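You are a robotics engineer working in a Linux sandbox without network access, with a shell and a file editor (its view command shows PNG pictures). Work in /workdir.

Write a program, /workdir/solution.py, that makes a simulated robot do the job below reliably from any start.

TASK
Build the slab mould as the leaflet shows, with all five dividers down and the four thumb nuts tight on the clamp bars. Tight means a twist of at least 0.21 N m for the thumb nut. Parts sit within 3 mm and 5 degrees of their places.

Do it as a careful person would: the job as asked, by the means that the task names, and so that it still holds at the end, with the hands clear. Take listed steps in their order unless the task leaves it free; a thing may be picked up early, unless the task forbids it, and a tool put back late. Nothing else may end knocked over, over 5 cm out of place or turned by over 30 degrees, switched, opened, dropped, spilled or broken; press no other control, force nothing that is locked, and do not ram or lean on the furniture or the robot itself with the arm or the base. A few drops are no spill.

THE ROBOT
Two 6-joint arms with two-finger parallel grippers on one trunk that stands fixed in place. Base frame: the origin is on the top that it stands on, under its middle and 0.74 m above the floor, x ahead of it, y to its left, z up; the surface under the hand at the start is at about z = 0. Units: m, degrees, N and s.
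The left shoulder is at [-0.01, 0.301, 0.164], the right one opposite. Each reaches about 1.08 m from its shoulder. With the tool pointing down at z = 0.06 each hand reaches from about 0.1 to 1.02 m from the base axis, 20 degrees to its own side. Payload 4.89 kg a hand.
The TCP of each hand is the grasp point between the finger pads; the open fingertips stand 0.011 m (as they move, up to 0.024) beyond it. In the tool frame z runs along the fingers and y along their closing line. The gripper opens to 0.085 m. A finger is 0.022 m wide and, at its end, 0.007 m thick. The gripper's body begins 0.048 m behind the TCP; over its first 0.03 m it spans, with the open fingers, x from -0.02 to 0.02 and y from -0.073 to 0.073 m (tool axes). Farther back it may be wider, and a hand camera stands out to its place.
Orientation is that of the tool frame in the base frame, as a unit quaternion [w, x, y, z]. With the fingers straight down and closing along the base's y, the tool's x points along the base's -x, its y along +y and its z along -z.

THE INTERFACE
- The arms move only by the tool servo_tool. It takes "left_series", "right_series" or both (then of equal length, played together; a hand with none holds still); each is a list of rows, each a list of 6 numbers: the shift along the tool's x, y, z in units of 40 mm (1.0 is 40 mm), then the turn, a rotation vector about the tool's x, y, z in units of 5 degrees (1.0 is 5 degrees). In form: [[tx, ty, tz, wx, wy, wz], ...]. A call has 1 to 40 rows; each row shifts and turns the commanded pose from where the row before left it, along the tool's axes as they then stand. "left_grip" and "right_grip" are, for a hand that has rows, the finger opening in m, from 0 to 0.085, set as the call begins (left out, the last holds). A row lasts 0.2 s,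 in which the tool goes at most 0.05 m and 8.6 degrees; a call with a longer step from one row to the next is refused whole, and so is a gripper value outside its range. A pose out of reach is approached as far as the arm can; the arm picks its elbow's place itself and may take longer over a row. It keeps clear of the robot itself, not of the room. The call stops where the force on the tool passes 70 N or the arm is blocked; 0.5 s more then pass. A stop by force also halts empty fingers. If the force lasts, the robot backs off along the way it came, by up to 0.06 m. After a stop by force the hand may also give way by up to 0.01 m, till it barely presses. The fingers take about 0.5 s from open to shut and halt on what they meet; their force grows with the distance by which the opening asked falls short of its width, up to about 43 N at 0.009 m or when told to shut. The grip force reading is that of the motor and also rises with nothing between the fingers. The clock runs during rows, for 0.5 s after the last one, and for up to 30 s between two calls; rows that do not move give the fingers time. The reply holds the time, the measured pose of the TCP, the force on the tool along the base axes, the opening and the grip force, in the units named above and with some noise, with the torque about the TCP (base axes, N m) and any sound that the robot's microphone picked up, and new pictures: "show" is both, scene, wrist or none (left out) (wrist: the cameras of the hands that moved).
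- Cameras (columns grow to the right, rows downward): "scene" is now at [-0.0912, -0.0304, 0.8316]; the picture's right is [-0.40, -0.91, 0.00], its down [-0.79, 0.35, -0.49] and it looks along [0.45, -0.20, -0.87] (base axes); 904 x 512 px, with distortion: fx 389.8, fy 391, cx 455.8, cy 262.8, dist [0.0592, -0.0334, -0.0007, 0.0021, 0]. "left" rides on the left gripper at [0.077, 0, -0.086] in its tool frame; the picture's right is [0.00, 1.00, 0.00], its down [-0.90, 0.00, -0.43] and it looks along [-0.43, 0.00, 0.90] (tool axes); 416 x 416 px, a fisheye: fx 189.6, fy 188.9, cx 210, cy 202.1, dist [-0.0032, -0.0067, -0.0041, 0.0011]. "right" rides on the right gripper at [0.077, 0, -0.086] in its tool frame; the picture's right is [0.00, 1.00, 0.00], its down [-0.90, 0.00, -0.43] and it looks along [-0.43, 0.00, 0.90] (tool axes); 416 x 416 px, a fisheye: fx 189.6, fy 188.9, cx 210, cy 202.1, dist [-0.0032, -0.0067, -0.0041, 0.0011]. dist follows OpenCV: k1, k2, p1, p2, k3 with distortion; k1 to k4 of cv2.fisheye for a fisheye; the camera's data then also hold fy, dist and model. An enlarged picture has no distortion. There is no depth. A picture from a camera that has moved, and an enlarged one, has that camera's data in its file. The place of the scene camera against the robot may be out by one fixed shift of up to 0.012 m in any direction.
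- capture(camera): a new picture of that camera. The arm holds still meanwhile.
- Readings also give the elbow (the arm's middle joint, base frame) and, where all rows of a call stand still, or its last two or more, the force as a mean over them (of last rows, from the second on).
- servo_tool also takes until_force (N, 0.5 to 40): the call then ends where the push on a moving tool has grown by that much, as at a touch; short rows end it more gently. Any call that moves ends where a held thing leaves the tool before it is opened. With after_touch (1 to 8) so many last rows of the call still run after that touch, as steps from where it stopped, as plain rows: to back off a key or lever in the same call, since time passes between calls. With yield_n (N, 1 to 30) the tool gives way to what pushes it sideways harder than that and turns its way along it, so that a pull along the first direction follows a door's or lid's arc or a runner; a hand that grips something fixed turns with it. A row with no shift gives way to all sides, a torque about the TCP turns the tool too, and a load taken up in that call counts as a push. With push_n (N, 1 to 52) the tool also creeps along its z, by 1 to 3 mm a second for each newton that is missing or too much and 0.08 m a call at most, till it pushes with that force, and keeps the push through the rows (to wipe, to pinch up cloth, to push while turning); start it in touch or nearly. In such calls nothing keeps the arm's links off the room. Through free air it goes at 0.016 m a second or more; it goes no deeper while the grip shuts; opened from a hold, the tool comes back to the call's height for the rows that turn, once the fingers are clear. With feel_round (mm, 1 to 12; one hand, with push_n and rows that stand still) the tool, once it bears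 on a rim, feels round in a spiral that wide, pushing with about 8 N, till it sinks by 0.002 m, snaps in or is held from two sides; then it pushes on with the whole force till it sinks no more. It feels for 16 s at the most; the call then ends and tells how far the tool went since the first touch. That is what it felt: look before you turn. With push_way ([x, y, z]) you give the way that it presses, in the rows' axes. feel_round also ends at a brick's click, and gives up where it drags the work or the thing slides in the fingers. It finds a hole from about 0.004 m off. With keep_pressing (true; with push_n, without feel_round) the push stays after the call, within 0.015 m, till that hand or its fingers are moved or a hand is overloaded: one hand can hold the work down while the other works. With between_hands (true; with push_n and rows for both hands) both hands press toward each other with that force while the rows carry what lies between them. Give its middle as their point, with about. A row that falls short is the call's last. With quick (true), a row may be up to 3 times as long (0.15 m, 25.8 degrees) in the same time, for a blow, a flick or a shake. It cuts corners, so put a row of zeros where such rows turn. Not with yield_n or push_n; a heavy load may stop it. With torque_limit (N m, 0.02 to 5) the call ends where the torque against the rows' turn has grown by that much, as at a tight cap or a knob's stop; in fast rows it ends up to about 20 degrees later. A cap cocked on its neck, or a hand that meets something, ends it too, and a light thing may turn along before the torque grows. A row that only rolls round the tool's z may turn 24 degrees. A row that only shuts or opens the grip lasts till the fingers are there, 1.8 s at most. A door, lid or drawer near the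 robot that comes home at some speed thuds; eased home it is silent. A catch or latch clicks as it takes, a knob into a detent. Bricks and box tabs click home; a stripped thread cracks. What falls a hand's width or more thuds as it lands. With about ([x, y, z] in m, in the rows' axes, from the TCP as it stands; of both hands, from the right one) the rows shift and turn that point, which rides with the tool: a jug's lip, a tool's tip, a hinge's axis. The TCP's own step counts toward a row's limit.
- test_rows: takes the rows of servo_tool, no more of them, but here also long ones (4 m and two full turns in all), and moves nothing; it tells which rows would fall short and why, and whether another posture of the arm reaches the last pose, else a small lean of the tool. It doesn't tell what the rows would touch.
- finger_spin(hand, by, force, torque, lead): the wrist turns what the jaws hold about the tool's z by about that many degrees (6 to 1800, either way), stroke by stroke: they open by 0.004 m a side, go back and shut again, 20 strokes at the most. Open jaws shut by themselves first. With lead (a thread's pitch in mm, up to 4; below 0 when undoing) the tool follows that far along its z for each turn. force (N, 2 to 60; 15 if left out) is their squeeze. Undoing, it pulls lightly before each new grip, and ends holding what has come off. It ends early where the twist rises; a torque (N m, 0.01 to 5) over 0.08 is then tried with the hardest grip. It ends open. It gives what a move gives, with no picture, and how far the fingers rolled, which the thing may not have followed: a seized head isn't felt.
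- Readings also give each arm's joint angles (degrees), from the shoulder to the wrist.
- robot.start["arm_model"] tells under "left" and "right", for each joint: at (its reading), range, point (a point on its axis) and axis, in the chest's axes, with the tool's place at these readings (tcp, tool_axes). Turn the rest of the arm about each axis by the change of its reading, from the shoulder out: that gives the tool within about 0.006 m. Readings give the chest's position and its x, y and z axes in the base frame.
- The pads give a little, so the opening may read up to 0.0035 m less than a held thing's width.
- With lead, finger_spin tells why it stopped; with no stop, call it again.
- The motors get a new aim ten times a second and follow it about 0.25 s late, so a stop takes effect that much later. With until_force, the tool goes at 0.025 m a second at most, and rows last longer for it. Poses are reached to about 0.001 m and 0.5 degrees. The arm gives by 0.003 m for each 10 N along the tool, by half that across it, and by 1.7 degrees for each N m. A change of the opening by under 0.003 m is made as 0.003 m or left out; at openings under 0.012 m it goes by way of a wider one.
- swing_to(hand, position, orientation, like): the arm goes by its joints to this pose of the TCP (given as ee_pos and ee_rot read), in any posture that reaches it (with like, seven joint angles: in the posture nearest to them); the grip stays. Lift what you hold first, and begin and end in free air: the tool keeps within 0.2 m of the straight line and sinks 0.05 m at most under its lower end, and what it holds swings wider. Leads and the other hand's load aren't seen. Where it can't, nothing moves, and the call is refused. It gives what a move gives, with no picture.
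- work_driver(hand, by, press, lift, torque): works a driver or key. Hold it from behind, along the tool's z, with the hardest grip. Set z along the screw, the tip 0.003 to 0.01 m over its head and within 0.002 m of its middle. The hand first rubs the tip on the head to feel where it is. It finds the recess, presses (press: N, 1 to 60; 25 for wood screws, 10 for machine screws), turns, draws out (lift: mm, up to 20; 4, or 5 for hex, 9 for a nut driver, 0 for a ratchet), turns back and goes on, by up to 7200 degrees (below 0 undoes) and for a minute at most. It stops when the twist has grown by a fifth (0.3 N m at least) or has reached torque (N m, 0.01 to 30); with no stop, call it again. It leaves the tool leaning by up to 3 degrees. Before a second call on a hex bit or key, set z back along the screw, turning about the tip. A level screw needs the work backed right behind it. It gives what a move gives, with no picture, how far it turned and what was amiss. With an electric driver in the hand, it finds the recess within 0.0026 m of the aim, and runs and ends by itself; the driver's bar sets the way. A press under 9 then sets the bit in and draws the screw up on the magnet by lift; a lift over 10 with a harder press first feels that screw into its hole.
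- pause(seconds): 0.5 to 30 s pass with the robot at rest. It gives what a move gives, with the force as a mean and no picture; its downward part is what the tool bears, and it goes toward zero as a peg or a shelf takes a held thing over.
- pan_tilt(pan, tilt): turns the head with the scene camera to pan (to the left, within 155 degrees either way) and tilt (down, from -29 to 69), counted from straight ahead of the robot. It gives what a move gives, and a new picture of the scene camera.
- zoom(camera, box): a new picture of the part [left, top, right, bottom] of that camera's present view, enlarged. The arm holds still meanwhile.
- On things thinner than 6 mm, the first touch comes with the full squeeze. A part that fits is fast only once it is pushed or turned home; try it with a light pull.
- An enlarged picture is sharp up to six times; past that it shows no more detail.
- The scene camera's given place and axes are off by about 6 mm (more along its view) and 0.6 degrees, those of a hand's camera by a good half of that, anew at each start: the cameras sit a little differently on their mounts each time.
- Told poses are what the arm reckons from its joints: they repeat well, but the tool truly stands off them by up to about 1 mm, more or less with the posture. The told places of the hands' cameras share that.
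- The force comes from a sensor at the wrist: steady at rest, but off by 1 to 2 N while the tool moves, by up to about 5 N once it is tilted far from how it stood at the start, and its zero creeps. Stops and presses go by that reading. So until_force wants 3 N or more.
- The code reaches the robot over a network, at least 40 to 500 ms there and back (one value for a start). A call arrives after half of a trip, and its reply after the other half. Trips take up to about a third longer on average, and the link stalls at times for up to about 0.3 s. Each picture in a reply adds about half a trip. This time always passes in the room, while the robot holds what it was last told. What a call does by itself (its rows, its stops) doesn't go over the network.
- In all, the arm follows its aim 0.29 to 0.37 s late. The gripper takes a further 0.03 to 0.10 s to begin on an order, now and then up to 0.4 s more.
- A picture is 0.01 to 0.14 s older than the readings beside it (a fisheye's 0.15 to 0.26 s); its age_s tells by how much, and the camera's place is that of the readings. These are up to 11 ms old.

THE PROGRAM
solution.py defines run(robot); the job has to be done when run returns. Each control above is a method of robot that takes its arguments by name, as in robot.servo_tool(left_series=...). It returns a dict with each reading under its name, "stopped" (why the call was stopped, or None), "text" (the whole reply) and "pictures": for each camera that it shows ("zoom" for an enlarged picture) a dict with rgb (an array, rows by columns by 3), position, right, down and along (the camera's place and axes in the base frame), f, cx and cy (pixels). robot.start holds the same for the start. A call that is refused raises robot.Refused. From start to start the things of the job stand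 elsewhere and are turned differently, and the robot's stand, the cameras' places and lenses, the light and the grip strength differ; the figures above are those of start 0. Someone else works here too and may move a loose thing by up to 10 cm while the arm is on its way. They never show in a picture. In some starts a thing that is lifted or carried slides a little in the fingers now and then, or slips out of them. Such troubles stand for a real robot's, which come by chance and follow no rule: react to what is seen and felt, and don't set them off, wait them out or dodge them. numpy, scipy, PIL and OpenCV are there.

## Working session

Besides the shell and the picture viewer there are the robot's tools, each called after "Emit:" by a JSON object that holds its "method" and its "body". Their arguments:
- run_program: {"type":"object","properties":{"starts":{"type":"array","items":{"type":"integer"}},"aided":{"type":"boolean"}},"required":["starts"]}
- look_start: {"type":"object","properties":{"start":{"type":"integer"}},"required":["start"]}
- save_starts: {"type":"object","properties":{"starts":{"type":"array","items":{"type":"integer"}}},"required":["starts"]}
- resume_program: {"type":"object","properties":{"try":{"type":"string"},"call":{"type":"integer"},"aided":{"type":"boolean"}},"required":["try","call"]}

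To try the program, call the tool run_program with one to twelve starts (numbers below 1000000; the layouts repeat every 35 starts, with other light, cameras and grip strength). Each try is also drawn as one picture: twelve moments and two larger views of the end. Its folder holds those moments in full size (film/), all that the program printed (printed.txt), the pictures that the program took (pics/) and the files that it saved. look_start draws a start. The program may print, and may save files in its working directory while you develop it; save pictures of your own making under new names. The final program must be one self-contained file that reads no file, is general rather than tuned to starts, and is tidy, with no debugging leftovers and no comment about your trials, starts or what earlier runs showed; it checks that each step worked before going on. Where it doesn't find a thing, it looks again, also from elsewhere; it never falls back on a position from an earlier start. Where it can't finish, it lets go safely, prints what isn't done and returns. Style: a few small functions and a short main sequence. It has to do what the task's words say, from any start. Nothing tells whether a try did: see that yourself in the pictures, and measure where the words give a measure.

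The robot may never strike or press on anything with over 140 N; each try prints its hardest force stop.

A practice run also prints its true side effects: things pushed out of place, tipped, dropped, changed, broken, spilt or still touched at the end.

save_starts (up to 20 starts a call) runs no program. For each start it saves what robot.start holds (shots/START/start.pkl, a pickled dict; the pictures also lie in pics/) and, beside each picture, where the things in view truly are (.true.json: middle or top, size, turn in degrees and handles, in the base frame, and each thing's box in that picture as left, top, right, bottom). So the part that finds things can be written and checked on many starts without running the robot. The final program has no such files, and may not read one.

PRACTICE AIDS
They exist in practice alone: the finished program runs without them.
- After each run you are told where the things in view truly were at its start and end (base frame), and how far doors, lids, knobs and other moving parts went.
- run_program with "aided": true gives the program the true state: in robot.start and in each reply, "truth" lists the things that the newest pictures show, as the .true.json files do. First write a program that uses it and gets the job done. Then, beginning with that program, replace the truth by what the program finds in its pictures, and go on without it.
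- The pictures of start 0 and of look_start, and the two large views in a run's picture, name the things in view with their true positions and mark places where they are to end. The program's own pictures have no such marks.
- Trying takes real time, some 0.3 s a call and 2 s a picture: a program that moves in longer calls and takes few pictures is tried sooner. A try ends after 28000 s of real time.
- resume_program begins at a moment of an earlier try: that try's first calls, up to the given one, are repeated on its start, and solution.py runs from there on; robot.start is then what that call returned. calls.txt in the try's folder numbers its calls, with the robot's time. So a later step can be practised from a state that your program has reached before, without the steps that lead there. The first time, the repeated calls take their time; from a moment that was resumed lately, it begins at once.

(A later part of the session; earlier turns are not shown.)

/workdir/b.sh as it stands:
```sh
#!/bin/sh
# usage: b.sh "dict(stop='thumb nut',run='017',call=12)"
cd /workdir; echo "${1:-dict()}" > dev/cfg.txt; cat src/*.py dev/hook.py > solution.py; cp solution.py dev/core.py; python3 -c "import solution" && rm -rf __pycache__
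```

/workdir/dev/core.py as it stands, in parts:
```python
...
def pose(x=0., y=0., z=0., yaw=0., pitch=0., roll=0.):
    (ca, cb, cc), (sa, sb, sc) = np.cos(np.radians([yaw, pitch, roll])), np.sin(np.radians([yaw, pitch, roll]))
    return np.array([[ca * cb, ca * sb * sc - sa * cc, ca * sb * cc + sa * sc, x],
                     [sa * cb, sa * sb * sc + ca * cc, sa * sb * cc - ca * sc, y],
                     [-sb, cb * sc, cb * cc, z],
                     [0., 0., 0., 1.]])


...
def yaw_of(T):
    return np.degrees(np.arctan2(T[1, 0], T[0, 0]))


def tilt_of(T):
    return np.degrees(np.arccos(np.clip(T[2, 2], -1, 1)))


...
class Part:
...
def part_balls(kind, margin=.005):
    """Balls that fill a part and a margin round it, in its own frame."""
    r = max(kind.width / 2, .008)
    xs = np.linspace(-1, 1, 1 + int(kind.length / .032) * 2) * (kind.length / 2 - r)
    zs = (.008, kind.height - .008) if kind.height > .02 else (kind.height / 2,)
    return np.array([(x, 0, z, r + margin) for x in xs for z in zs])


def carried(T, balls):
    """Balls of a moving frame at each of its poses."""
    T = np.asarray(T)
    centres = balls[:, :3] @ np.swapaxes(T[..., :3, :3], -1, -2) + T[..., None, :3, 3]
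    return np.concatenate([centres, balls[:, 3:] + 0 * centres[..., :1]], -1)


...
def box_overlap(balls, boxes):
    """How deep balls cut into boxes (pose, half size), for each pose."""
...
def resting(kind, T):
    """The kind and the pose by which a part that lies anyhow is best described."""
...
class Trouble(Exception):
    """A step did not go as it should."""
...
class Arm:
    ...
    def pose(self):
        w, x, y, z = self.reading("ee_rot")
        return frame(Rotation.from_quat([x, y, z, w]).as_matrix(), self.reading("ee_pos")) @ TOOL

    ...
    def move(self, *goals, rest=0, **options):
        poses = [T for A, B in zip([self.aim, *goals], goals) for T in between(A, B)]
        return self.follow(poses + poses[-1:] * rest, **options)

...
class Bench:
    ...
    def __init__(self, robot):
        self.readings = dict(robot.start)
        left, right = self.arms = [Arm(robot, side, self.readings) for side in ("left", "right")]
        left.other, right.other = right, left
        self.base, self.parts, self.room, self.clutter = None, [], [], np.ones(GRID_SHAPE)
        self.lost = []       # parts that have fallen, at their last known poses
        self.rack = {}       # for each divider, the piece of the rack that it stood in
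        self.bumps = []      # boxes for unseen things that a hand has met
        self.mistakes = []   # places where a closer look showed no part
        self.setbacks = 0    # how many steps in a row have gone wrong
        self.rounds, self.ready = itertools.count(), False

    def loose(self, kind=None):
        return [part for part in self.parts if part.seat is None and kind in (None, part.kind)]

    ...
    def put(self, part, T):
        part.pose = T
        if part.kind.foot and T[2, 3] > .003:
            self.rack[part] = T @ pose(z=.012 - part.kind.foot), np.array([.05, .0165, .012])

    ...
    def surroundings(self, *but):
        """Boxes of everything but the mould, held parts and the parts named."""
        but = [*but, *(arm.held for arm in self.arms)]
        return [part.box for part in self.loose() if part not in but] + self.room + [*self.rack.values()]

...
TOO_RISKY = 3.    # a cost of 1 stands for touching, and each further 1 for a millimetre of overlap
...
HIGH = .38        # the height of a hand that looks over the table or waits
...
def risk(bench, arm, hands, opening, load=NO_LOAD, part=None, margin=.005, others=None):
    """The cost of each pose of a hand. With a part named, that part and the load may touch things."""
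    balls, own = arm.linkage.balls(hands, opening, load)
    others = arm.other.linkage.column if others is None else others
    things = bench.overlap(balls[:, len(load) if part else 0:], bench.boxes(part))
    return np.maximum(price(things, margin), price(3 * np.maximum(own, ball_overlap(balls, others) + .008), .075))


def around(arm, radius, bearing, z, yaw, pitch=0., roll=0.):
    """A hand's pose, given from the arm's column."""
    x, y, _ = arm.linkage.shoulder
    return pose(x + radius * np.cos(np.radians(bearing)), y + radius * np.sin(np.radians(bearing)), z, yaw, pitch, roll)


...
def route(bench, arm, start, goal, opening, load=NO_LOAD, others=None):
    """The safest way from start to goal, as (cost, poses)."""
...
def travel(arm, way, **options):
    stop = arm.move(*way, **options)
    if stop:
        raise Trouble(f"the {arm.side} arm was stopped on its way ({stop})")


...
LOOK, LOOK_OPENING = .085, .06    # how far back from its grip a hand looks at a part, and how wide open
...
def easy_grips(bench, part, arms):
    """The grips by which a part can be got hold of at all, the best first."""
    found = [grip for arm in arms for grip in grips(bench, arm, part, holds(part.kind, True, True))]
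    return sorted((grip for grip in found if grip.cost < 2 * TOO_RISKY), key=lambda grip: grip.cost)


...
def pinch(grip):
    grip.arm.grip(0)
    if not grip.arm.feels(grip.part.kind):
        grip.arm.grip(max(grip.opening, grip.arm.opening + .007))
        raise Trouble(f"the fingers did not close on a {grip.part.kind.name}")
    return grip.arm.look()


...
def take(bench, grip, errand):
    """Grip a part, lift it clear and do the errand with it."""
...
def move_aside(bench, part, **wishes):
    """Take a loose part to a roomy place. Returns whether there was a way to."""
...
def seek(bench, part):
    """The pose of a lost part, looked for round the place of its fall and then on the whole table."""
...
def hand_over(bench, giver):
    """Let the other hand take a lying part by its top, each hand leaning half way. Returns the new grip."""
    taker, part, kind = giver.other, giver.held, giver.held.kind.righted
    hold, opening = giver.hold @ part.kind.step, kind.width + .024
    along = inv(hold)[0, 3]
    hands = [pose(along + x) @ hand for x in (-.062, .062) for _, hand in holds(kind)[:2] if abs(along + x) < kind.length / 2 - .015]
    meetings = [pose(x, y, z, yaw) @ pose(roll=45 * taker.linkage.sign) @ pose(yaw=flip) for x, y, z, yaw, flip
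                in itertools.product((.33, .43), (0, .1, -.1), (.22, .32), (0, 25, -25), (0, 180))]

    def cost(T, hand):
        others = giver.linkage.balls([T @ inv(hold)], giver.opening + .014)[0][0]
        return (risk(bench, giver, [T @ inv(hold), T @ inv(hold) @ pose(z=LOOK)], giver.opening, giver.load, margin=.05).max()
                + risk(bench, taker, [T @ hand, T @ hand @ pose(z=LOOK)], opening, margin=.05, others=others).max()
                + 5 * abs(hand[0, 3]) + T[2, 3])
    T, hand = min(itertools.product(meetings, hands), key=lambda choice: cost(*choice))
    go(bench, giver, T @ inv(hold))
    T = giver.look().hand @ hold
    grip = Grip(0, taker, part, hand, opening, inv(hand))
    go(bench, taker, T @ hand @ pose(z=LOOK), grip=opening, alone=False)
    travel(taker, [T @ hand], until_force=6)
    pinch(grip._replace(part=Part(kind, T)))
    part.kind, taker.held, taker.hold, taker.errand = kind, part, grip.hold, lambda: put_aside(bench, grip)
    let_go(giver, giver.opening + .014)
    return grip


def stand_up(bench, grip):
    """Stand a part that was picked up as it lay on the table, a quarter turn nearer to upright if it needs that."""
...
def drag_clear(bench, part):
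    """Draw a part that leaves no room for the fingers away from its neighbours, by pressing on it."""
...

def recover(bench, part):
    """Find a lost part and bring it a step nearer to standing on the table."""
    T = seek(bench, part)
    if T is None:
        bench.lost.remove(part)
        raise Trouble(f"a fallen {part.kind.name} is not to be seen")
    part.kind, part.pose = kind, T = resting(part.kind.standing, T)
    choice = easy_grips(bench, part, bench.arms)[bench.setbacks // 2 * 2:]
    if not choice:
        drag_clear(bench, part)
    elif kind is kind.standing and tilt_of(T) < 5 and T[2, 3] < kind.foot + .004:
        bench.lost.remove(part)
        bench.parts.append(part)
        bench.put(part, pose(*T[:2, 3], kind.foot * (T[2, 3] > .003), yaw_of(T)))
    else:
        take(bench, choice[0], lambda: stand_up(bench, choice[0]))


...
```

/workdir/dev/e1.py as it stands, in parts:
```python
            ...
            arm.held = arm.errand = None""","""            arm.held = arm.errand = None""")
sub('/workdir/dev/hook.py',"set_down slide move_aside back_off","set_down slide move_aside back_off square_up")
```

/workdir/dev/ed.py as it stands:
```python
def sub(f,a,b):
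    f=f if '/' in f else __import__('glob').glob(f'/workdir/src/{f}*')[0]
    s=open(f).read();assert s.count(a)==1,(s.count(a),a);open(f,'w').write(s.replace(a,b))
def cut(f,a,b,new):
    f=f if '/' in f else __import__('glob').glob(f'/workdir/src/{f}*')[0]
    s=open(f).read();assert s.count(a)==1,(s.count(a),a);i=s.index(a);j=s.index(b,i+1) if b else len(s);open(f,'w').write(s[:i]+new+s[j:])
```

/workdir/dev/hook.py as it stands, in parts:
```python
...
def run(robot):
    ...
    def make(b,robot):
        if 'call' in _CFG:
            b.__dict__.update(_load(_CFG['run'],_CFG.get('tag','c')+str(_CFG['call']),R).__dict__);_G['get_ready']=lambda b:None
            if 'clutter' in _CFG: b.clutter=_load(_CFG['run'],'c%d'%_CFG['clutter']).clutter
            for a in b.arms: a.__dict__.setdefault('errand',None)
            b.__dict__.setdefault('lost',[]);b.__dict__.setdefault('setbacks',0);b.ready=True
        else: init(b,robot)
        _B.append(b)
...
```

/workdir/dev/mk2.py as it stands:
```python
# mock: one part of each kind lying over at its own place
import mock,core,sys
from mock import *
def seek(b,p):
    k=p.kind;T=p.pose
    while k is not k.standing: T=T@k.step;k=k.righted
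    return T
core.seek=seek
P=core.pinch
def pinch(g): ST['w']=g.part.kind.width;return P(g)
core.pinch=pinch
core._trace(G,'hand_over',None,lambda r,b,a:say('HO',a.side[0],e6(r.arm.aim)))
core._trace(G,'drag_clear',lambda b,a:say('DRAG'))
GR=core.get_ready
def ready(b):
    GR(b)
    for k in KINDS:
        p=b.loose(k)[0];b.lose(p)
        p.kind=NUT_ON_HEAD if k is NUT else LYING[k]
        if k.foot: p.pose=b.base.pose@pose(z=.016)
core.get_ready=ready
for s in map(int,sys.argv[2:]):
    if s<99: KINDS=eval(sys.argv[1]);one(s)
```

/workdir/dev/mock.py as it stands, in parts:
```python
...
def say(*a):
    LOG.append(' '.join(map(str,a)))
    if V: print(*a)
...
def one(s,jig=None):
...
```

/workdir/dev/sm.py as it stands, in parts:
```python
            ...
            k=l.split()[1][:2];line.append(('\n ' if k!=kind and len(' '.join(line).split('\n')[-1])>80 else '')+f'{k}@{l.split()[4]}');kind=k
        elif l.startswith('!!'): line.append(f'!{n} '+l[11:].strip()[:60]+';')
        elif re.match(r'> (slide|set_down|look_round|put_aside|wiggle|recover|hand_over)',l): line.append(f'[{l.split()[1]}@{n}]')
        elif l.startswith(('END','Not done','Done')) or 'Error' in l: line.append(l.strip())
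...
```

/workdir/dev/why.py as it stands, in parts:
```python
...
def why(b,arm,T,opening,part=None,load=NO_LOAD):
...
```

View /workdir/dev/m.jpg

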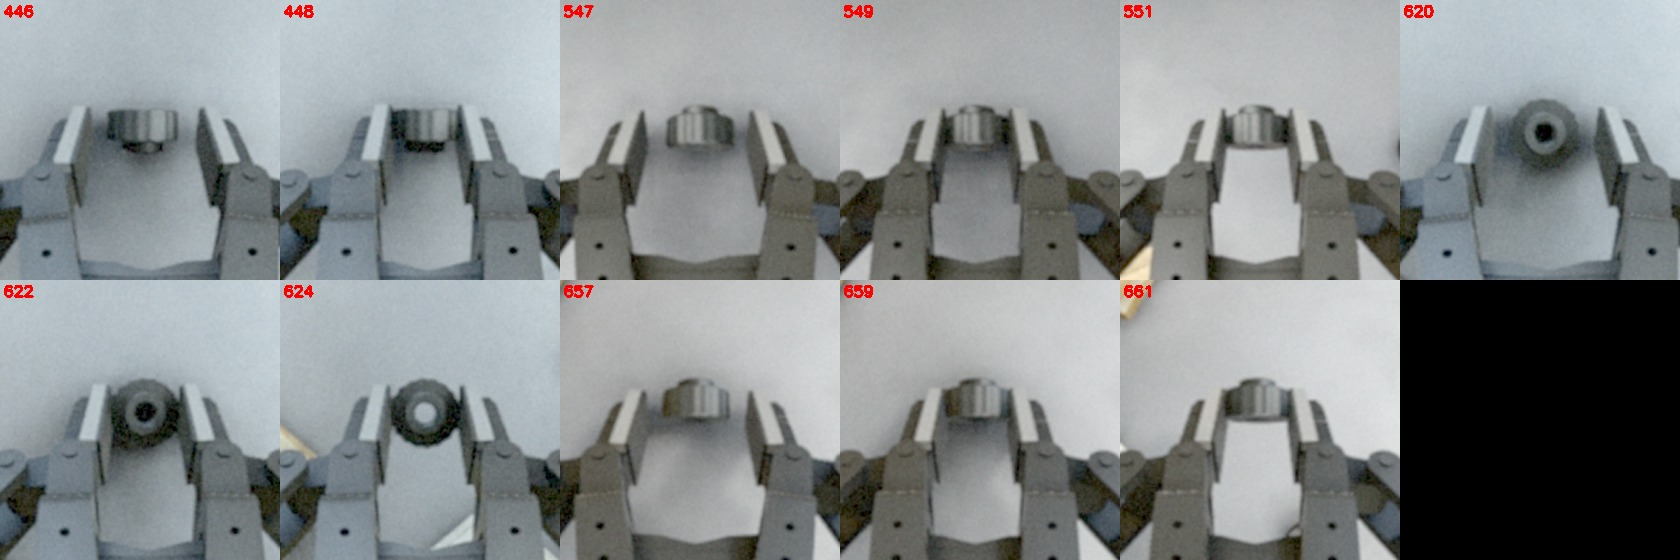

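```bash
cd /workdir/dev; export OMP_NUM_THREADS=1; cat > y2.py <<'E'
import sys
args=sys.argv[1:];sys.argv=['x','0']
import mk2
from why import *
rt=core.route
def g(*a):
    c,way=r=rt(*a);b=a[0]
    if c>=3 and b.lost:
        k=risk(b,a[1],way,a[4],a[5],margin=.025,others=a[6] if len(a)>6 else None);i=k.argmax();say('\n   route',a[1].side,'%.1f'%c,i,len(way),e6(a[2]),e6(way[i]),e6(a[3]),why(b,a[1],way[i],a[4],None,a[5]))
    return r
core.route=g
class Stop(Exception): pass
ns=core.next_step
core.next_step=lambda b:None if b.ready and not b.lost and not any(a.errand for a in b.arms) else ns(b)
mk2.KINDS=eval(args[0])
for s in args[1:]: one(int(s))
E
(timeout 500 python3 y2.py "[SIDE,END]" 3 0 1 2 4 5 6 7 8 9 10 11> y2a.txt 2>&1 & timeout 500 python3 y2.py "[LONG,CROSS,BAR]" 3 0 1 2 4 5 6 7 8 9 10 11 > y2b.txt 2>&1; wait); cat y2a.txt y2b.txt | sed 's/Not done.*//' | cut -c1-330
```

```text
3 BAD0 cpu4 rows160 
   route left 22.4 1 30 [237.7 191.0 109.6 | -8.0 12.0 0.0] [237.7 191.0 166.4 | -8.0 12.0 0.0] [304.0 -21.2 247.2 | -146.5 8.5 45.6] upper:load+7.1 BACK(the left arm has no free way) 
   route left 6.1 0 29 [237.7 191.0 151.4 | -8.0 12.0 0.0] [237.7 191.0 166.4 | -8.0 12.0 0.0] [304.0 -21.2 247.2 | -146.5 8.5 45.6] upper:load+7.1 BACK(the left arm has no free way) FAILED limit
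0 BAD0 cpu3 rows300 HO l [389.6 39.8 257.5 | 25.0 0.0 45.0] SETr0.0 board HO l [440.4 -36.5 257.5 | 25.0 0.0 45.0] SETr0.0 board Not done. Still to be built in: 2 x side board, 2 x end board, 2 x long divider, 3 x cross divider, 2 x clamp bar, 4 x thumb nut
1 BAD0 cpu2 rows199 HO r [308.7 31.4 257.5 | 25.0 0.0 -45.0] SETl0.0 board DRAG BACK(no grip on a fallen end board) DRAG BACK(no grip on a fallen end board) FAILED limit
2 BAD0 cpu3 rows290 HO l [324.0 -137.5 257.5 | 0.0 0.0 45.0] SETr0.0 board HO r [363.0 137.5 257.5 | 0.0 0.0 -45.0] SETl0.0 board Not done. Still to be built in: 2 x side board, 2 x end board, 2 x long divider, 3 x cross divider, 2 x clamp bar, 4 x thumb nut
4 BAD0 cpu4 rows287 HO l [440.4 -36.5 257.5 | 25.0 0.0 45.0] SETr0.0 board DRAG HO r [451.3 31.4 257.5 | -25.0 0.0 -45.0] SETl0.0 board Not done. Still to be built in: 2 x side board, 2 x end board, 2 x long divider, 3 x cross divider, 2 x clamp bar, 4 x thumb nut
5 BAD0 cpu3 rows326 HO l [389.6 39.8 257.5 | 25.0 0.0 45.0] SETr0.0 board HO l [492.0 -137.5 257.5 | -0.0 0.0 45.0] SETr0.0 board Not done. Still to be built in: 2 x side board, 2 x end board, 2 x long divider, 3 x cross divider, 2 x clamp bar, 4 x thumb nut
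6 BAD0 cpu4 rows304 HO r [370.4 60.2 257.5 | 25.0 0.0 -45.0] SETl0.0 board HO r [459.5 37.5 257.5 | -0.0 0.0 -45.0] SETl0.0 board Not done. Still to be built in: 2 x side board, 2 x end board, 2 x long divider, 3 x cross divider, 2 x clamp bar, 4 x thumb nut
7 BAD0 cpu4 rows223 HO l [389.6 39.8 257.5 | 25.0 -0.0 45.0] SETr0.0 board DRAG BACK(no grip on a fallen end board) DRAG BACK(no grip on a fallen end board) FAILED limit
8 BAD0 cpu1 rows140 DRAG BACK(no grip on a fallen side board) DRAG BACK(no grip on a fallen side board) FAILED limit
9 BAD0 cpu3 rows300 HO r [289.6 60.2 257.5 | -25.0 -0.0 -45.0] SETl0.0 board DRAG HO r [397.0 37.5 257.5 | -0.0 0.0 -45.0] SETl0.0 board Not done. Still to be built in: 2 x side board, 2 x end board, 2 x long divider, 3 x cross divider, 2 x clamp bar, 4 x thumb nut
10 BAD0 cpu4 rows368 TOUCHr1 DRAG HO l [444.5 -37.5 257.5 | -0.0 0.0 45.0] SETr0.0 board DRAG HO l [368.0 -137.5 257.5 | -0.0 0.0 45.0] SETr0.0 board Not done. Still to be built in: 2 x side board, 2 x end board, 2 x long divider, 3 x cross divider, 2 x clamp bar, 4 x thumb nut
3 BAD0 cpu8 rows435 HO l [268.0 -133.2 253.2 | 0.0 0.0 45.0] SETr0.0 divider HO l [268.0 -133.2 253.2 | 0.0 0.0 45.0] SETr0.0 divider HO l [391.2 7.1 239.4 | 25.0 0.0 45.0] SETr0.0 bar 
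0 BAD0 cpu5 rows502 HO l [387.9 -156.3 253.2 | -155.0 0.0 -45.0] SETr0.0 divider HO l [387.9 -156.3 253.2 | -155.0 0.0 -45.0] SETr0.0 divider HO r [392.0 19.4 239.4 | 0.0 0.0 -45.0] SETl0.0 bar 
1 BAD0 cpu4 rows290 HO r [359.8 3.9 253.2 | 25.0 0.0 -45.0] 
   route left 7.4 13 14 [359.8 3.9 253.2 | 25.0 0.0 -45.0] [519.0 53.7 172.0 | -60.0 0.0 0.0] [519.0 53.7 172.0 | -60.0 0.0 0.0] room:load+6.4 SETl0.0 divider HO r [359.8 3.9 253.2 | 25.0 0.0 -45.0] SETl0.0 divider 
   route right 18.0 21 37 [381.6 -149.9 380.0 | 20.0 0.0 0.0] [356.4 -594.4 500.0 | -128.2 18.2 0.0] [253.7 -674.6 103.3 | -175.0 24.0 0.0] things:up0+17.0 BACK(the right arm has no free way) 
   route right 18.0 21 37 [381.6 -149.9 380.0 | 20.0 0.0 0.0] [356.4 -594.4 500.0 | -128.2 18.2 0.0] [253.7 -674.6 103.3 | -175.0 24.0 0.0] things:up0+17.0 BACK(the right arm has no free way) FAILED limit
2 BAD0 cpu5 rows432 HO l [500.2 -103.9 253.2 | 25.0 0.0 45.0] SETr0.0 divider HO l [500.2 -103.9 253.2 | 25.0 0.0 45.0] SETr0.0 divider HO r [414.0 19.4 239.4 | 0.0 -0.0 -45.0] SETl0.0 bar 
4 BAD0 cpu5 rows349 HO l [387.9 43.7 253.2 | 25.0 0.0 45.0] SETr0.0 divider HO l [387.9 43.7 253.2 | 25.0 0.0 45.0] SETr0.0 divider 
   route right 6.9 19 31 [319.0 146.3 116.0 | 60.0 0.0 0.0] [326.5 -506.3 230.0 | 16.4 0.0 0.0] [323.0 -796.0 108.5 | -3.0 0.0 0.0] things:up0+5.3 BACK(the right arm has no free way) 
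   route right 6.9 21 36 [319.0 146.3 150.0 | 60.0 0.0 0.0] [326.5 -506.3 350.0 | 16.4 0.0 0.0] [323.0 -796.0 108.5 | -3.0 0.0 0.0] things:up0+5.3 BACK(the right arm has no free way) FAILED limit
5 BAD0 cpu5 rows320 HO l [387.9 43.7 253.2 | 25.0 0.0 45.0] SETr0.0 divider HO l [387.9 43.7 253.2 | 25.0 0.0 45.0] SETr0.0 divider 
   route right 13.5 39 57 [269.0 96.3 116.0 | 60.0 0.0 0.0] [281.0 -592.0 500.0 | -133.0 18.8 0.0] [173.8 -694.9 103.3 | 173.0 24.0 0.0] things:up0+12.5 BACK(the right arm has no free way) 
   route right 13.5 38 56 [269.0 96.3 150.0 | 60.0 0.0 0.0] [281.0 -592.0 500.0 | -133.0 18.8 0.0] [173.8 -694.9 103.3 | 173.0 24.0 0.0] things:up0+12.5 BACK(the right arm has no free way) FAILED limit
6 BAD0 cpu7 rows408 HO r [287.9 56.3 253.2 | -25.0 0.0 -45.0] SETl0.0 divider HO r [287.9 56.3 253.2 | -25.0 -0.0 -45.0] SETl0.0 divider HO r [392.0 19.4 239.4 | -0.0 0.0 -45.0] SETl0.0 bar 
7 BAD0 cpu5 rows432 HO l [387.9 43.7 253.2 | 25.0 0.0 45.0] SETr0.0 divider HO l [387.9 43.7 253.2 | 25.0 0.0 45.0] SETr0.0 divider HO r [268.0 119.4 239.4 | 0.0 0.0 -45.0] SETl0.0 bar 
8 BAD0 cpu2 rows140 
   route left 17.1 37 39 [320.1 -316.4 220.0 | 16.5 0.0 0.0] [313.0 -433.0 150.0 | -88.0 0.0 0.0] [313.0 -433.0 124.5 | -88.0 0.0 0.0] ex5 BACK(the left arm has no free way) 
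   route left 17.1 37 39 [320.1 -316.4 220.0 | 16.5 0.0 0.0] [313.0 -433.0 150.0 | -88.0 0.0 0.0] [313.0 -433.0 124.5 | -88.0 0.0 0.0] ex5 BACK(the left arm has no free way) FAILED limit
9 BAD0 cpu5 rows426 HO l [387.9 43.7 253.2 | 25.0 0.0 45.0] SETr0.0 divider HO l [387.9 43.7 253.2 | 25.0 0.0 45.0] SETr0.0 divider HO r [392.0 19.4 239.4 | 0.0 0.0 -45.0] SETl0.0 bar 
10 BAD0 cpu5 rows342 TOUCHr1 HO r [359.8 3.9 253.2 | 25.0 -0.0 -45.0] SETl0.0 divider HO r [359.8 3.9 253.2 | 25.0 0.0 -45.0] SETl0.0 divider 
   route right 7.3 21 36 [453.0 -49.3 305.6 | 25.0 0.0 45.0] [293.7 -574.2 350.0 | -4.0 0.0 0.0] [286.0 -848.0 108.5 | -4.0 0.0 0.0] things:up0+6.3 BACK(the right arm has no free way) 
   route right 7.3 21 36 [453.0 -49.3 305.6 | 25.0 0.0 45.0] [293.7 -574.2 350.0 | -4.0 0.0 0.0] [286.0 -848.0 108.5 | -4.0 0.0 0.0] things:up0+6.3 BACK(the right arm has no free way) FAILED limit
11 BAD0 cpu5 rows414 HO r [492.0 33.2 253.2 | 0.0 0.0 -45.0] SETl0.0 divider HO r [492.0 33.2 253.2 | 0.0 0.0 -45.0] SETl0.0 divider HO r [494.4 -8.6 239.4 | -25.0 0.0 -45.0] SETl0.0 bar 
```

```bash
cd /workdir/dev && python3 - <<'E'
from ed import *
sub('55','''    T, hand = min(itertools.product(meetings, hands), key=lambda choice: cost(*choice))
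''','''    T, hand = sorted(itertools.product(meetings, hands), key=lambda choice: cost(*choice))[3 * bench.setbacks]
''')
sub('55','''    travel(taker, [T @ hand], until_force=6)
    pinch(grip._replace(part=Part(kind, T)))
''','''    try:
        travel(taker, [T @ hand], until_force=6)
        pinch(grip._replace(part=Part(kind, T)))
    except Trouble:
        taker.move(T @ hand @ pose(z=LOOK))
        raise
''')
cut('55','def recover(bench',None,'''def fetchable(bench, grip):
    """Whether a hand can get to a grip and away again with the part."""
    arm, part = grip.arm, grip.part
    middle = around(arm, .45, 45 * arm.linkage.sign, HIGH, 25 * arm.linkage.sign)
    load = carried(grip.hold, part_balls(part.kind))
    return route(bench, arm, middle, part.pose @ grip.hand @ pose(z=LOOK), grip.opening, load)[0] < TOO_RISKY


def free_up(bench, part):
    """Make room for the fingers round a part, by moving a loose neighbour or else the part itself."""
    halo = carried([part.pose], part_balls(part.kind, .02 + .01 * bench.setbacks))
    T, half = part.box
    for other in sorted(bench.loose(), key=lambda other: -box_overlap(halo, [other.box])[0]):
        if box_overlap(halo, [other.box])[0] > 0 and move_aside(bench, other, keep_out=[(T, half + .04)]):
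            return
    drag_clear(bench, part)


def recover(bench, part):
    """Find a lost part and bring it a step nearer to standing on the table."""
    bench.found = None
    T = seek(bench, part)
    if T is None:
        bench.lost.remove(part)
        raise Trouble(f"a fallen {part.kind.name} is not to be seen")
    part.kind, part.pose = kind, T = resting(part.kind.standing, T)
    choice = easy_grips(bench, part, bench.arms)[bench.setbacks // 2 * 2:]
    grip = next((grip for grip in choice[:20] if fetchable(bench, grip)), None)
    if choice and kind is kind.standing and tilt_of(T) < 5 and T[2, 3] < kind.foot + .004:
        bench.lost.remove(part)
        bench.parts.append(part)
        bench.put(part, pose(*T[:2, 3], kind.foot * (T[2, 3] > .003), yaw_of(T)))
    elif grip:
        take(bench, grip, lambda: stand_up(bench, grip))
    else:
        bench.found = part
        free_up(bench, part)


''')
sub('35','''        self.rack = {}  ''','''        self.found = None    # the one of them that has just been seen, while room is made round it
        self.rack = {}  ''')
sub('35','''        return [part.box for part in self.loose() if part not in but] + self.room''','''        return [part.box for part in self.loose() + [self.found] if part and part not in but] + self.room''')
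sub('/workdir/dev/hook.py','b.ready=True','b.ready=True;b.found=None')
sub('/workdir/dev/hook.py','_B=[];','Bench.found=None;_B=[];')
E
cd ..; ./b.sh "dict(chaos=.45,stop='thumb nut')"; cd dev; export OMP_NUM_THREADS=1; (timeout 500 python3 y2.py "[SIDE,END]" 3 1 4 7 8 9 10 11 12 13 14 15> y2a.txt 2>&1 & timeout 500 python3 y2.py "[END,LONG]" 8 16 17 18 19 20 21 22 23 24 > y2b.txt 2>&1; wait); cat y2a.txt y2b.txt | sed 's/Not done.*//; s/\(HO .\) \[[^]]*\]/\1/g' | cut -c1-330
```

```text
3 BAD0 cpu12 rows385 
   route left 28.7 23 26 [378.0 101.8 380.0 | -25.0 0.0 0.0] [237.7 191.0 197.5 | -8.0 12.0 0.0] [237.7 191.0 109.6 | -8.0 12.0 0.0] upper:load+8.3 
   route left 36.9 22 25 [378.0 101.8 380.0 | -25.0 0.0 0.0] [264.5 187.3 198.6 | -8.0 12.0 0.0] [264.5 187.3 109.6 | -8.0 12.0 0.0] upper:load+10.9 
   route left 18.2 24 27 [378.0 101.8 380.0 | -25.0 0.0 0.0] [209.0 195.0 196.3 | -8.0 12.0 0.0] [209.0 195.0 109.6 | -8.0 12.0 0.0] upper:load+4.9 
   route left 53.1 22 24 [378.0 101.8 380.0 | -25.0 0.0 0.0] [243.5 190.2 155.2 | -8.0 0.0 0.0] [243.5 190.2 110.0 | -8.0 0.0 0.0] upper:load+16.3 HO r [287.5 21.5 257.5 | 25.0 0.0 -45.0] 
   route left 23.9 29 31 [287.5 21.5 257.5 | 25.0 0.0 -45.0] [550.0 279.5 183.0 | -90.0 0.0 0.0] [550.0 279.5 178.0 | -90.0 0.0 0.0] room:load+22.9 SETl0.0 board SETl0.4 board SETr0.3 board HO r [470.4 60.2 257.5 | 25.0 0.0 -45.0] SETl0.0 board Not done. Still to be built in: 2 x side board, 2 x end board, 2 x long divider, 3 x cross divider, 2 x clamp bar, 4 x thumb nut
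1 BAD0 cpu3 rows299 HO r [308.7 31.4 257.5 | 25.0 0.0 -45.0] SETl0.0 board SETr0.2 board HO r [419.1 46.4 257.5 | -25.0 0.0 -45.0] SETl0.0 board Not done. Still to be built in: 2 x side board, 2 x end board, 2 x long divider, 3 x cross divider, 2 x clamp bar, 4 x thumb nut
4 BAD0 cpu5 rows351 HO l [440.4 -36.5 257.5 | 25.0 0.0 45.0] SETr0.0 board SETr0.2 board SETr0.2 board HO r [470.4 160.2 257.5 | 25.0 0.0 -45.0] SETl0.0 board Not done. Still to be built in: 2 x side board, 2 x end board, 2 x long divider, 3 x cross divider, 2 x clamp bar, 4 x thumb nut
7 BAD0 cpu4 rows415 HO l [389.6 39.8 257.5 | 25.0 -0.0 45.0] SETr0.0 board SETl0.2 board SETl0.2 board HO l [488.5 -137.5 257.5 | -0.0 0.0 45.0] SETr0.0 board Not done. Still to be built in: 2 x side board, 2 x end board, 2 x long divider, 3 x cross divider, 2 x clamp bar, 4 x thumb nut
8 BAD0 cpu4 rows315 SETr0.5 board HO r [343.0 37.5 257.5 | 0.0 0.0 -45.0] SETl0.0 board HO r [384.3 20.0 257.5 | 25.0 0.0 -45.0] SETl0.0 board Not done. Still to be built in: 2 x side board, 2 x end board, 2 x long divider, 3 x cross divider, 2 x clamp bar, 4 x thumb nut
9 BAD0 cpu4 rows315 HO r [289.6 60.2 257.5 | -25.0 -0.0 -45.0] SETl0.0 board SETr0.2 board HO r [419.1 46.4 257.5 | -25.0 0.0 -45.0] SETl0.0 board Not done. Still to be built in: 2 x side board, 2 x end board, 2 x long divider, 3 x cross divider, 2 x clamp bar, 4 x thumb nut
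10 BAD0 cpu4 rows328 TOUCHr1 SETr0.2 board HO r [402.0 7.8 257.5 | -25.0 0.0 -45.0] SETl0.0 board HO r [327.5 137.5 257.5 | 0.0 0.0 -45.0] SETl0.0 board Not done. Still to be built in: 2 x side board, 2 x end board, 2 x long divider, 3 x cross divider, 2 x clamp bar, 4 x thumb nut
11 BAD0 cpu3 rows281 HO l [389.6 39.8 257.5 | 25.0 0.0 45.0] SETr0.0 board HO r [444.1 47.9 257.5 | 25.0 0.0 -45.0] SETl0.0 board Not done. Still to be built in: 2 x side board, 2 x end board, 2 x long divider, 3 x cross divider, 2 x clamp bar, 4 x thumb nut
12 BAD0 cpu3 rows305 HO l [392.0 -37.5 257.5 | -0.0 0.0 45.0] SETr0.0 board SETl0.4 board HO l [448.1 67.1 257.5 | 25.0 0.0 45.0] SETr0.0 board Not done. Still to be built in: 2 x side board, 2 x end board, 2 x long divider, 3 x cross divider, 2 x clamp bar, 4 x thumb nut
13 BAD0 cpu2 rows284 HO l [348.1 -32.9 257.5 | 25.0 0.0 45.0] SETr0.0 board HO r [419.6 36.5 257.5 | 25.0 0.0 -45.0] SETl0.0 board Not done. Still to be built in: 2 x side board, 2 x end board, 2 x long divider, 3 x cross divider, 2 x clamp bar, 4 x thumb nut
14 BAD0 cpu3 rows325 HO l [402.0 -107.8 257.5 | -155.0 0.0 -45.0] SETr0.0 board HO l [289.6 -60.2 257.5 | 25.0 0.0 45.0] SETr0.0 board Not done. Still to be built in: 2 x side board, 2 x end board, 2 x long divider, 3 x cross divider, 2 x clamp bar, 4 x thumb nut
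8 BAD0 cpu5 rows339 SETr0.6 board HO r SETl0.0 board 
   route left 33.7 24 26 [378.1 101.8 380.0 | -25.0 0.0 0.0] [313.0 -433.0 169.0 | -88.0 0.0 0.0] [313.0 -433.0 124.5 | -88.0 0.0 0.0] ex11 pole:up6-4.1 other:fore+34.4 HO r SETl0.0 divider 
16 BAD0 cpu5 rows380 SETl0.2 board SETr0.2 board HO r SETl0.0 board HO r SETl0.0 divider 
17 BAD0 cpu3 rows298 HO r SETl0.0 board HO l SETr0.0 divider 
18 BAD0 cpu4 rows359 TOUCHr1 TOUCHr0 SETr0.2 board HO r SETl0.0 board HO r SETl0.0 divider 
19 BAD0 cpu5 rows401 SETl0.4 board SETl0.1 board HO l SETr0.0 board HO l SETr0.0 divider 
20 BAD0 cpu6 rows398 SETl0.2 board SETr0.2 board HO r SETl0.0 board HO l SETr0.0 divider 
21 BAD0 cpu4 rows303 TOUCHr0 TOUCHr1 TOUCHr0 TOUCHr1 DRAG HO l SETr0.0 board HO r 
   route left 12.7 15 17 [387.9 56.3 253.2 | -25.0 -0.0 -45.0] [600.0 162.0 172.0 | -90.0 0.0 0.0] [600.0 162.0 172.0 | -90.0 0.0 0.0] room:load+11.7 
   route left 12.7 16 18 [387.9 56.3 253.2 | -25.0 -0.0 -45.0] [600.0 212.0 172.0 | -90.0 0.0 0.0] [600.0 212.0 172.0 | -90.0 0.0 0.0] room:load+11.7 SETl0.0 divider 
22 BAD0 cpu4 rows283 HO r SETl0.0 board HO r SETl0.0 divider 
23 BAD0 cpu3 rows361 HO r SETl0.0 board HO l SETr0.0 divider 
24 BAD0 cpu4 rows344 SETl0.2 board HO l SETr0.0 board HO l SETr0.0 divider 
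```

Emit:
{"method": "run_program", "body": {"starts": [32,20], "aided": true}}

```text
start 32: the program ran to its end; ended at 1408 s after 706 calls; force stops 0; side effects: none; picture: runs/034_start32/film.png
truly, at the start (base frame, m): slab mould base middle [0.286, -0.451, 0.046], turned -6.0 degrees; side board middle [0.355, -0.245, 0.025], turned -4.0 degrees; end board middle [0.318, -0.124, 0.025], turned 5.0 degrees; clamp bar middle [0.357, -0.842, 0.006], turned 0.0 degrees; side board middle [0.373, -0.174, 0.025], turned 178.0 degrees; end board middle [0.27, -0.052, 0.025], turned -174.0 degrees; clamp bar middle [0.249, -0.888, 0.006], turned 1.0 degrees; long divider middle [0.243, -0.64, 0.028], turned -14.0 degrees; long divider middle [0.235, -0.672, 0.028], turned -14.0 degrees; cross divider middle [0.227, -0.704, 0.028], turned -14.0 degrees; cross divider middle [0.219, -0.736, 0.028], turned -14.0 degrees; cross divider middle [0.211, -0.768, 0.028], turned -14.0 degrees; thumb nut middle [0.525, -0.065, 0.009], turned 120.0 degrees; thumb nut middle [0.445, -0.079, 0.009], turned -115.0 degrees; thumb nut middle [0.509, -0.798, 0.009], turned -137.0 degrees; corner post middle [0.4, 0.04, 0.069], turned -90.0 degrees
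truly, at the end (base frame, m): slab mould base middle [0.334, -0.181, 0.046], turned -17.0 degrees; side board middle [0.306, -0.273, 0.041], turned -17.0 degrees; end board middle [0.217, -0.144, 0.041], turned -108.0 degrees; clamp bar middle [0.452, -0.217, 0.072], turned 73.0 degrees; side board middle [0.364, -0.089, 0.041], turned 162.0 degrees; end board middle [0.452, -0.217, 0.041], turned 72.0 degrees; clamp bar middle [0.217, -0.144, 0.072], turned 73.0 degrees; long divider middle [0.343, -0.154, 0.038], turned -18.0 degrees; long divider middle [0.326, -0.208, 0.038], turned -18.0 degrees; cross divider middle [0.391, -0.198, 0.038], turned 73.0 degrees; cross divider middle [0.335, -0.181, 0.038], turned 72.0 degrees; cross divider middle [0.279, -0.163, 0.038], turned 73.0 degrees; thumb nut middle [0.525, -0.065, 0.009], turned 120.0 degrees; thumb nut middle [0.551, 0.151, 0.009], turned 38.0 degrees; thumb nut middle [0.509, -0.798, 0.009], turned -137.0 degrees; new calendula soap bar middle [0.273, 0.024, 0.03], turned -1.0 degrees

start 20: the program ran to its end; ended at 5747 s after 1876 calls; force stops 1, the hardest at 70 N; side effects: cure deck was pushed out of place; cure block was pushed out of place; picture: runs/034_start20/film.png
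truly, at the start (base frame, m): slab mould base middle [0.251, -0.358, 0.046], turned -88.0 degrees; side board middle [0.17, -0.151, 0.025], turned 6.0 degrees; end board middle [0.236, -0.02, 0.025], turned 4.0 degrees; clamp bar middle [0.235, -0.74, 0.006], turned 0.0 degrees; side board middle [0.222, -0.077, 0.025], turned -179.0 degrees; end board middle [0.16, 0.051, 0.025], turned 160.0 degrees; clamp bar middle [0.329, -0.851, 0.006], turned 5.0 degrees; long divider middle [0.222, -0.557, 0.028], turned -5.0 degrees; long divider middle [0.219, -0.59, 0.028], turned -5.0 degrees; cross divider middle [0.216, -0.623, 0.028], turned -5.0 degrees; cross divider middle [0.213, -0.656, 0.028], turned -5.0 degrees; cross divider middle [0.21, -0.689, 0.028], turned -5.0 degrees; thumb nut middle [0.451, -0.063, 0.009], turned -58.0 degrees; thumb nut middle [0.516, -0.071, 0.009], turned -7.0 degrees; thumb nut middle [0.414, -0.682, 0.009], turned 143.0 degrees; thumb nut middle [0.402, -0.746, 0.009], turned 164.0 degrees
truly, at the end (base frame, m): slab mould base middle [0.21, -0.179, 0.046], turned -31.0 degrees; side board middle [0.159, -0.263, 0.041], turned -31.0 degrees; end board middle [0.314, -0.243, 0.041], turned 59.0 degrees; clamp bar middle [0.235, -0.74, 0.006], turned 0.0 degrees; side board middle [0.26, -0.095, 0.041], turned 149.0 degrees; end board middle [0.103, -0.116, 0.041], turned -121.0 degrees; clamp bar middle [0.329, -0.851, 0.006], turned 5.0 degrees; long divider middle [0.253, -0.56, 0.028], turned -5.0 degrees; long divider middle [0.222, -0.154, 0.038], turned -31.0 degrees; cross divider middle [0.216, -0.623, 0.028], turned -6.0 degrees; cross divider middle [0.213, -0.655, 0.028], turned -6.0 degrees; cross divider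 middle [0.21, -0.688, 0.028], turned -6.0 degrees; thumb nut middle [0.451, -0.063, 0.009], turned -58.0 degrees; thumb nut middle [0.516, -0.071, 0.009], turned -7.0 degrees; thumb nut middle [0.414, -0.682, 0.009], turned 143.0 degrees; thumb nut middle [0.402, -0.746, 0.009], turned 164.0 degrees
```

```bash
cd /workdir; python3 - <<'E'
import sys;sys.path.insert(0,'dev')
from ed import *
sub('/workdir/dev/sm.py',"elif l.startswith('!!'):","elif l.startswith('CHAOS'): line.append('\\n  CHAOS@%d'%n)\n        elif l.strip().startswith('TRUE'): line.append('t'+l.split()[-1])\n        elif 'no free way' in l: line.append('nw') if line[-1:]!=['nw'] else 0\n        elif l.startswith('!!'):")
sub('/workdir/dev/sm.py',"|hand_over)","|hand_over|drag_clear)")
E
python3 dev/sm.py 034
```

```text
## 034_start20
  si@0 [look_round@0] si@36 si@60 [slide@60] si@72 [slide@72] si@84 
  CHAOS@93 !95 chaos: left the tool; si@97 [recover@97] t0 si@108 
  CHAOS@117 !119 chaos: left the tool; si@121 [recover@121] t0 si@132 en@158 en@184 [slide@184] en@197 
  CHAOS@206 !208 chaos: left the tool; en@210 [recover@210] t0 en@221 lo@245 [slide@245] lo@258 
  CHAOS@267 !269 chaos: left the tool; lo@271 [recover@271] [look_round@282] nw t0 [drag_clear@331] !331 no grip on a fallen long divider; lo@331 [recover@331] nw t0 [drag_clear@334] !334 no grip on a fallen long divider; lo@334 [recover@334] nw [look_round@334] nw t0 [drag_clear@360] !360 no grip on a fallen long divider; lo@360 
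  CHAOS@368 !370 chaos: left the tool; lo@372 [recover@372] nw t0 [drag_clear@374] nw lo@374 [recover@374] nw t0 [drag_clear@376] !376 no grip on a fallen long divider; lo@376 [recover@376] nw t0 [drag_clear@378] !378 no grip on a fallen long divider; lo@378 [recover@378] nw t0 [drag_clear@382] !382 no grip on a fallen long divider; lo@382 [recover@382] nw t0 [drag_clear@388] lo@394 [recover@394] nw t0 !406 the fingers did not close on a long divider; lo@407 [recover@407] nw t0 [drag_clear@412] !412 no grip on a fallen long divider; lo@412 [recover@412] nw t0 [drag_clear@418] nw lo@418 [recover@418] nw t0 [drag_clear@424] !424 no grip on a fallen long divider; lo@424 [recover@424] nw t0 [drag_clear@430] !430 no grip on a fallen long divider; lo@430 [recover@430] nw t0 [drag_clear@432] lo@438 [recover@438] nw t0 [drag_clear@447] !447 no grip on a fallen long divider; lo@447 [recover@447] nw t0 [drag_clear@450] !450 no grip on a fallen long divider; lo@450 [recover@450] nw t0 !459 the fingers did not close on a long divider; lo@460 [recover@460] nw t0 [drag_clear@466] nw lo@466 [recover@466] nw t0 [drag_clear@470] !470 no grip on a fallen long divider; lo@470 [recover@470] nw t0 [drag_clear@474] nw lo@474 [recover@474] nw t0 [drag_clear@480] lo@486 [recover@486] nw t0 [drag_clear@492] !492 no grip on a fallen long divider; lo@492 [recover@492] nw t0 [drag_clear@494] lo@499 [recover@499] nw t0 [drag_clear@504] !504 no grip on a fallen long divider; lo@504 [recover@504] nw t0 [drag_clear@510] !510 no grip on a fallen long divider; lo@510 [recover@510] nw t0 [drag_clear@512] lo@518 [recover@518] nw [look_round@526] nw t0 [drag_clear@551] nw lo@551 [recover@551] nw t0 [drag_clear@557] nw lo@557 [recover@557] nw t0 [drag_clear@562] nw lo@562 [recover@562] nw t0 [drag_clear@568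] nw lo@568 [recover@568] nw t0 [drag_clear@576] lo@582 [recover@582] nw t0 [drag_clear@588] !588 no grip on a fallen long divider; lo@588 [recover@588] nw t0 [drag_clear@590] nw lo@590 [recover@590] nw t0 [drag_clear@593] !593 no grip on a fallen long divider; lo@593 [recover@593] nw t0 !602 the fingers did not close on a long divider; lo@603 [recover@603] nw t0 [drag_clear@608] nw lo@608 [recover@608] nw t0 [drag_clear@612] nw lo@612 [recover@612] nw t0 [drag_clear@618] nw lo@618 [recover@618] nw t0 [drag_clear@624] !624 no grip on a fallen long divider; lo@624 [recover@624] nw t0 [drag_clear@626] lo@632 [recover@632] nw t0 [drag_clear@638] !638 no grip on a fallen long divider; lo@638 [recover@638] nw [look_round@643] nw t0 [drag_clear@665] !665 no grip on a fallen long divider; lo@665 [recover@665] nw t0 [drag_clear@670] lo@676 [recover@676] nw t0 [drag_clear@681] lo@687 [recover@687] nw t0 [drag_clear@693] nw lo@693 [recover@693] nw t0 [drag_clear@698] nw lo@698 [recover@698] nw [look_round@703] nw t0 [drag_clear@732] nw lo@732 [recover@732] nw t0 !741 the fingers did not close on a long divider; lo@742 [recover@742] nw t0 [drag_clear@747] !747 no grip on a fallen long divider; lo@747 [recover@747] nw t0 [drag_clear@751] !751 no grip on a fallen long divider; lo@751 [recover@751] nw t0 [drag_clear@755] lo@761 [recover@761] nw [look_round@770] nw t0 [drag_clear@797] nw lo@797 [recover@797] nw t0 [drag_clear@803] nw lo@803 [recover@803] nw t0 [drag_clear@805] lo@811 [recover@811] nw [look_round@811] nw !835 a fallen long divider is not to be seen; lo@836 [recover@836] [look_round@848] nw !896 a fallen long divider is not to be seen; lo@896 [look_round@896] lo@919 [wiggle@937] [wiggle@939] !941 a long divider does not find its way in; lo@942 [put_aside@942] [set_down@942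] lo@950 [wiggle@967] [wiggle@969] !971 a long divider does not find its way in; lo@972 [put_aside@972] [set_down@972] lo@980 
  CHAOS@988 !990 chaos: left the tool; lo@992 [recover@992] [look_round@1002] nw t0 [drag_clear@1040] nw lo@1040 [recover@1040] nw t0 [drag_clear@1045] lo@1051 [recover@1051] nw t0 !1061 the fingers met something beside a long divider; lo@1062 [recover@1062] nw t0 #1073 STOP the force on the tool passed its limit at 70 ; !1074 the fingers did not close on a long divider; lo@1075 [recover@1075] nw t0 [drag_clear@1080] lo@1086 [recover@1086] nw t0 [drag_clear@1094] !1094 no grip on a fallen long divider; lo@1094 [recover@1094] nw t0 nw lo@1098 [recover@1098] nw t0 !1107 the fingers did not close on a long divider; lo@1108 [recover@1108] nw t0 [drag_clear@1113] nw lo@1113 
  CHAOS@1121 !1123 chaos: left the tool; lo@1125 [recover@1125] nw t0 [drag_clear@1131] lo@1137 [recover@1137] nw t0 !1147 the fingers met something beside a long divider; lo@1148 [recover@1148] nw t0 !1160 the fingers did not close on a long divider; lo@1161 [recover@1161] nw t0 [drag_clear@1166] nw lo@1166 [recover@1166] nw t0 !1175 the fingers met something beside a long divider; lo@1176 [recover@1176] nw t0 !1186 the fingers met something beside a long divider; lo@1187 [recover@1187] nw t0 [drag_clear@1195] lo@1201 [recover@1201] nw [look_round@1210] nw t0 !1246 the fingers did not close on a long divider; lo@1247 [recover@1247] nw t0 !1259 the fingers did not close on a long divider; lo@1260 [recover@1260] nw t0 [drag_clear@1266] lo@1271 [recover@1271] nw t0 !1283 the fingers did not close on a long divider; lo@1284 [recover@1284] nw t0 [drag_clear@1289] nw lo@1289 [recover@1289] nw t0 [drag_clear@1297] lo@1303 [recover@1303] nw [look_round@1303] nw !1327 a fallen long divider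 is not to be seen; lo@1328 [recover@1328] [look_round@1339] nw !1389 a fallen long divider is not to be seen; lo@1389 [look_round@1389] nw lo@1408 [wiggle@1426] lo@1437 
  CHAOS@1446 !1448 chaos: left the tool; lo@1450 [recover@1450] [look_round@1461] nw t0 !1514 the fingers did not close on a long divider; lo@1515 [recover@1515] nw t0 [drag_clear@1521] lo@1527 [recover@1527] nw t0 !1539 the fingers met something beside a long divider; lo@1540 [recover@1540] nw t0 [drag_clear@1545] nw lo@1545 [recover@1545] nw [look_round@1553] nw t0 [drag_clear@1594] lo@1600 [recover@1600] nw [look_round@1605] nw t0 !1639 the fingers met something beside a long divider; lo@1640 [recover@1640] nw t0 [drag_clear@1645] nw lo@1645 [recover@1645] nw [look_round@1651] nw t0 [drag_clear@1677] lo@1682 [recover@1682] nw [look_round@1693] nw t0 !1725 the fingers met something beside a long divider; lo@1726 [recover@1726] nw [look_round@1736] nw t0 !1784 the fingers met something beside a long divider; lo@1785 [recover@1785] nw [look_round@1792] nw t0 !1823 the fingers met something beside a long divider; lo@1824 [recover@1824] nw [look_round@1832] nw t0 [drag_clear@1868] !1868 no grip on a fallen long divider; lo@1868 [recover@1868] nw t0 [drag_clear@1874] !1874 no grip on a fallen long divider; Not done. Still to be built in: 1 x long divider, 3 x cross divider, 2 x clamp bar, 4 x thumb nut END t 5746.6 cpu 3138
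## 034_start32
  si@0 [look_round@0] nw si@33 si@58 [slide@58] si@70 !76 a side board has moved; si@77 [set_down@86] si@93 [slide@93] si@105 [wiggle@124] 
 en@134 en@159 lo@184 [slide@184] lo@197 [wiggle@215] lo@226 cr@256 
  CHAOS@264 !266 chaos: left the tool; cr@268 [recover@268] [look_round@278] nw !316 a fallen cross divider is not to be seen; cr@316 cr@342 
  CHAOS@350 !352 chaos: left the tool; cr@354 [recover@354] t180 [put_aside@380] [set_down@380] cr@387 [recover@387] nw t90 !411 the fingers met something beside a thumb nut; cr@412 [recover@412] nw t90 [put_aside@439] [set_down@439] cr@446 [recover@446] nw t90 [put_aside@473] [set_down@473] cr@480 [recover@480] nw t0 cr@500 [slide@500] cr@512 
  CHAOS@520 !522 chaos: left the tool; cr@524 [recover@524] [look_round@534] nw !574 a fallen cross divider is not to be seen; cr@574 [look_round@574] cr@595 cr@621 
 cl@649 [wiggle@668] cl@678 [wiggle@693] [wiggle@695] th@706 END t 1407.9 cpu 178
```

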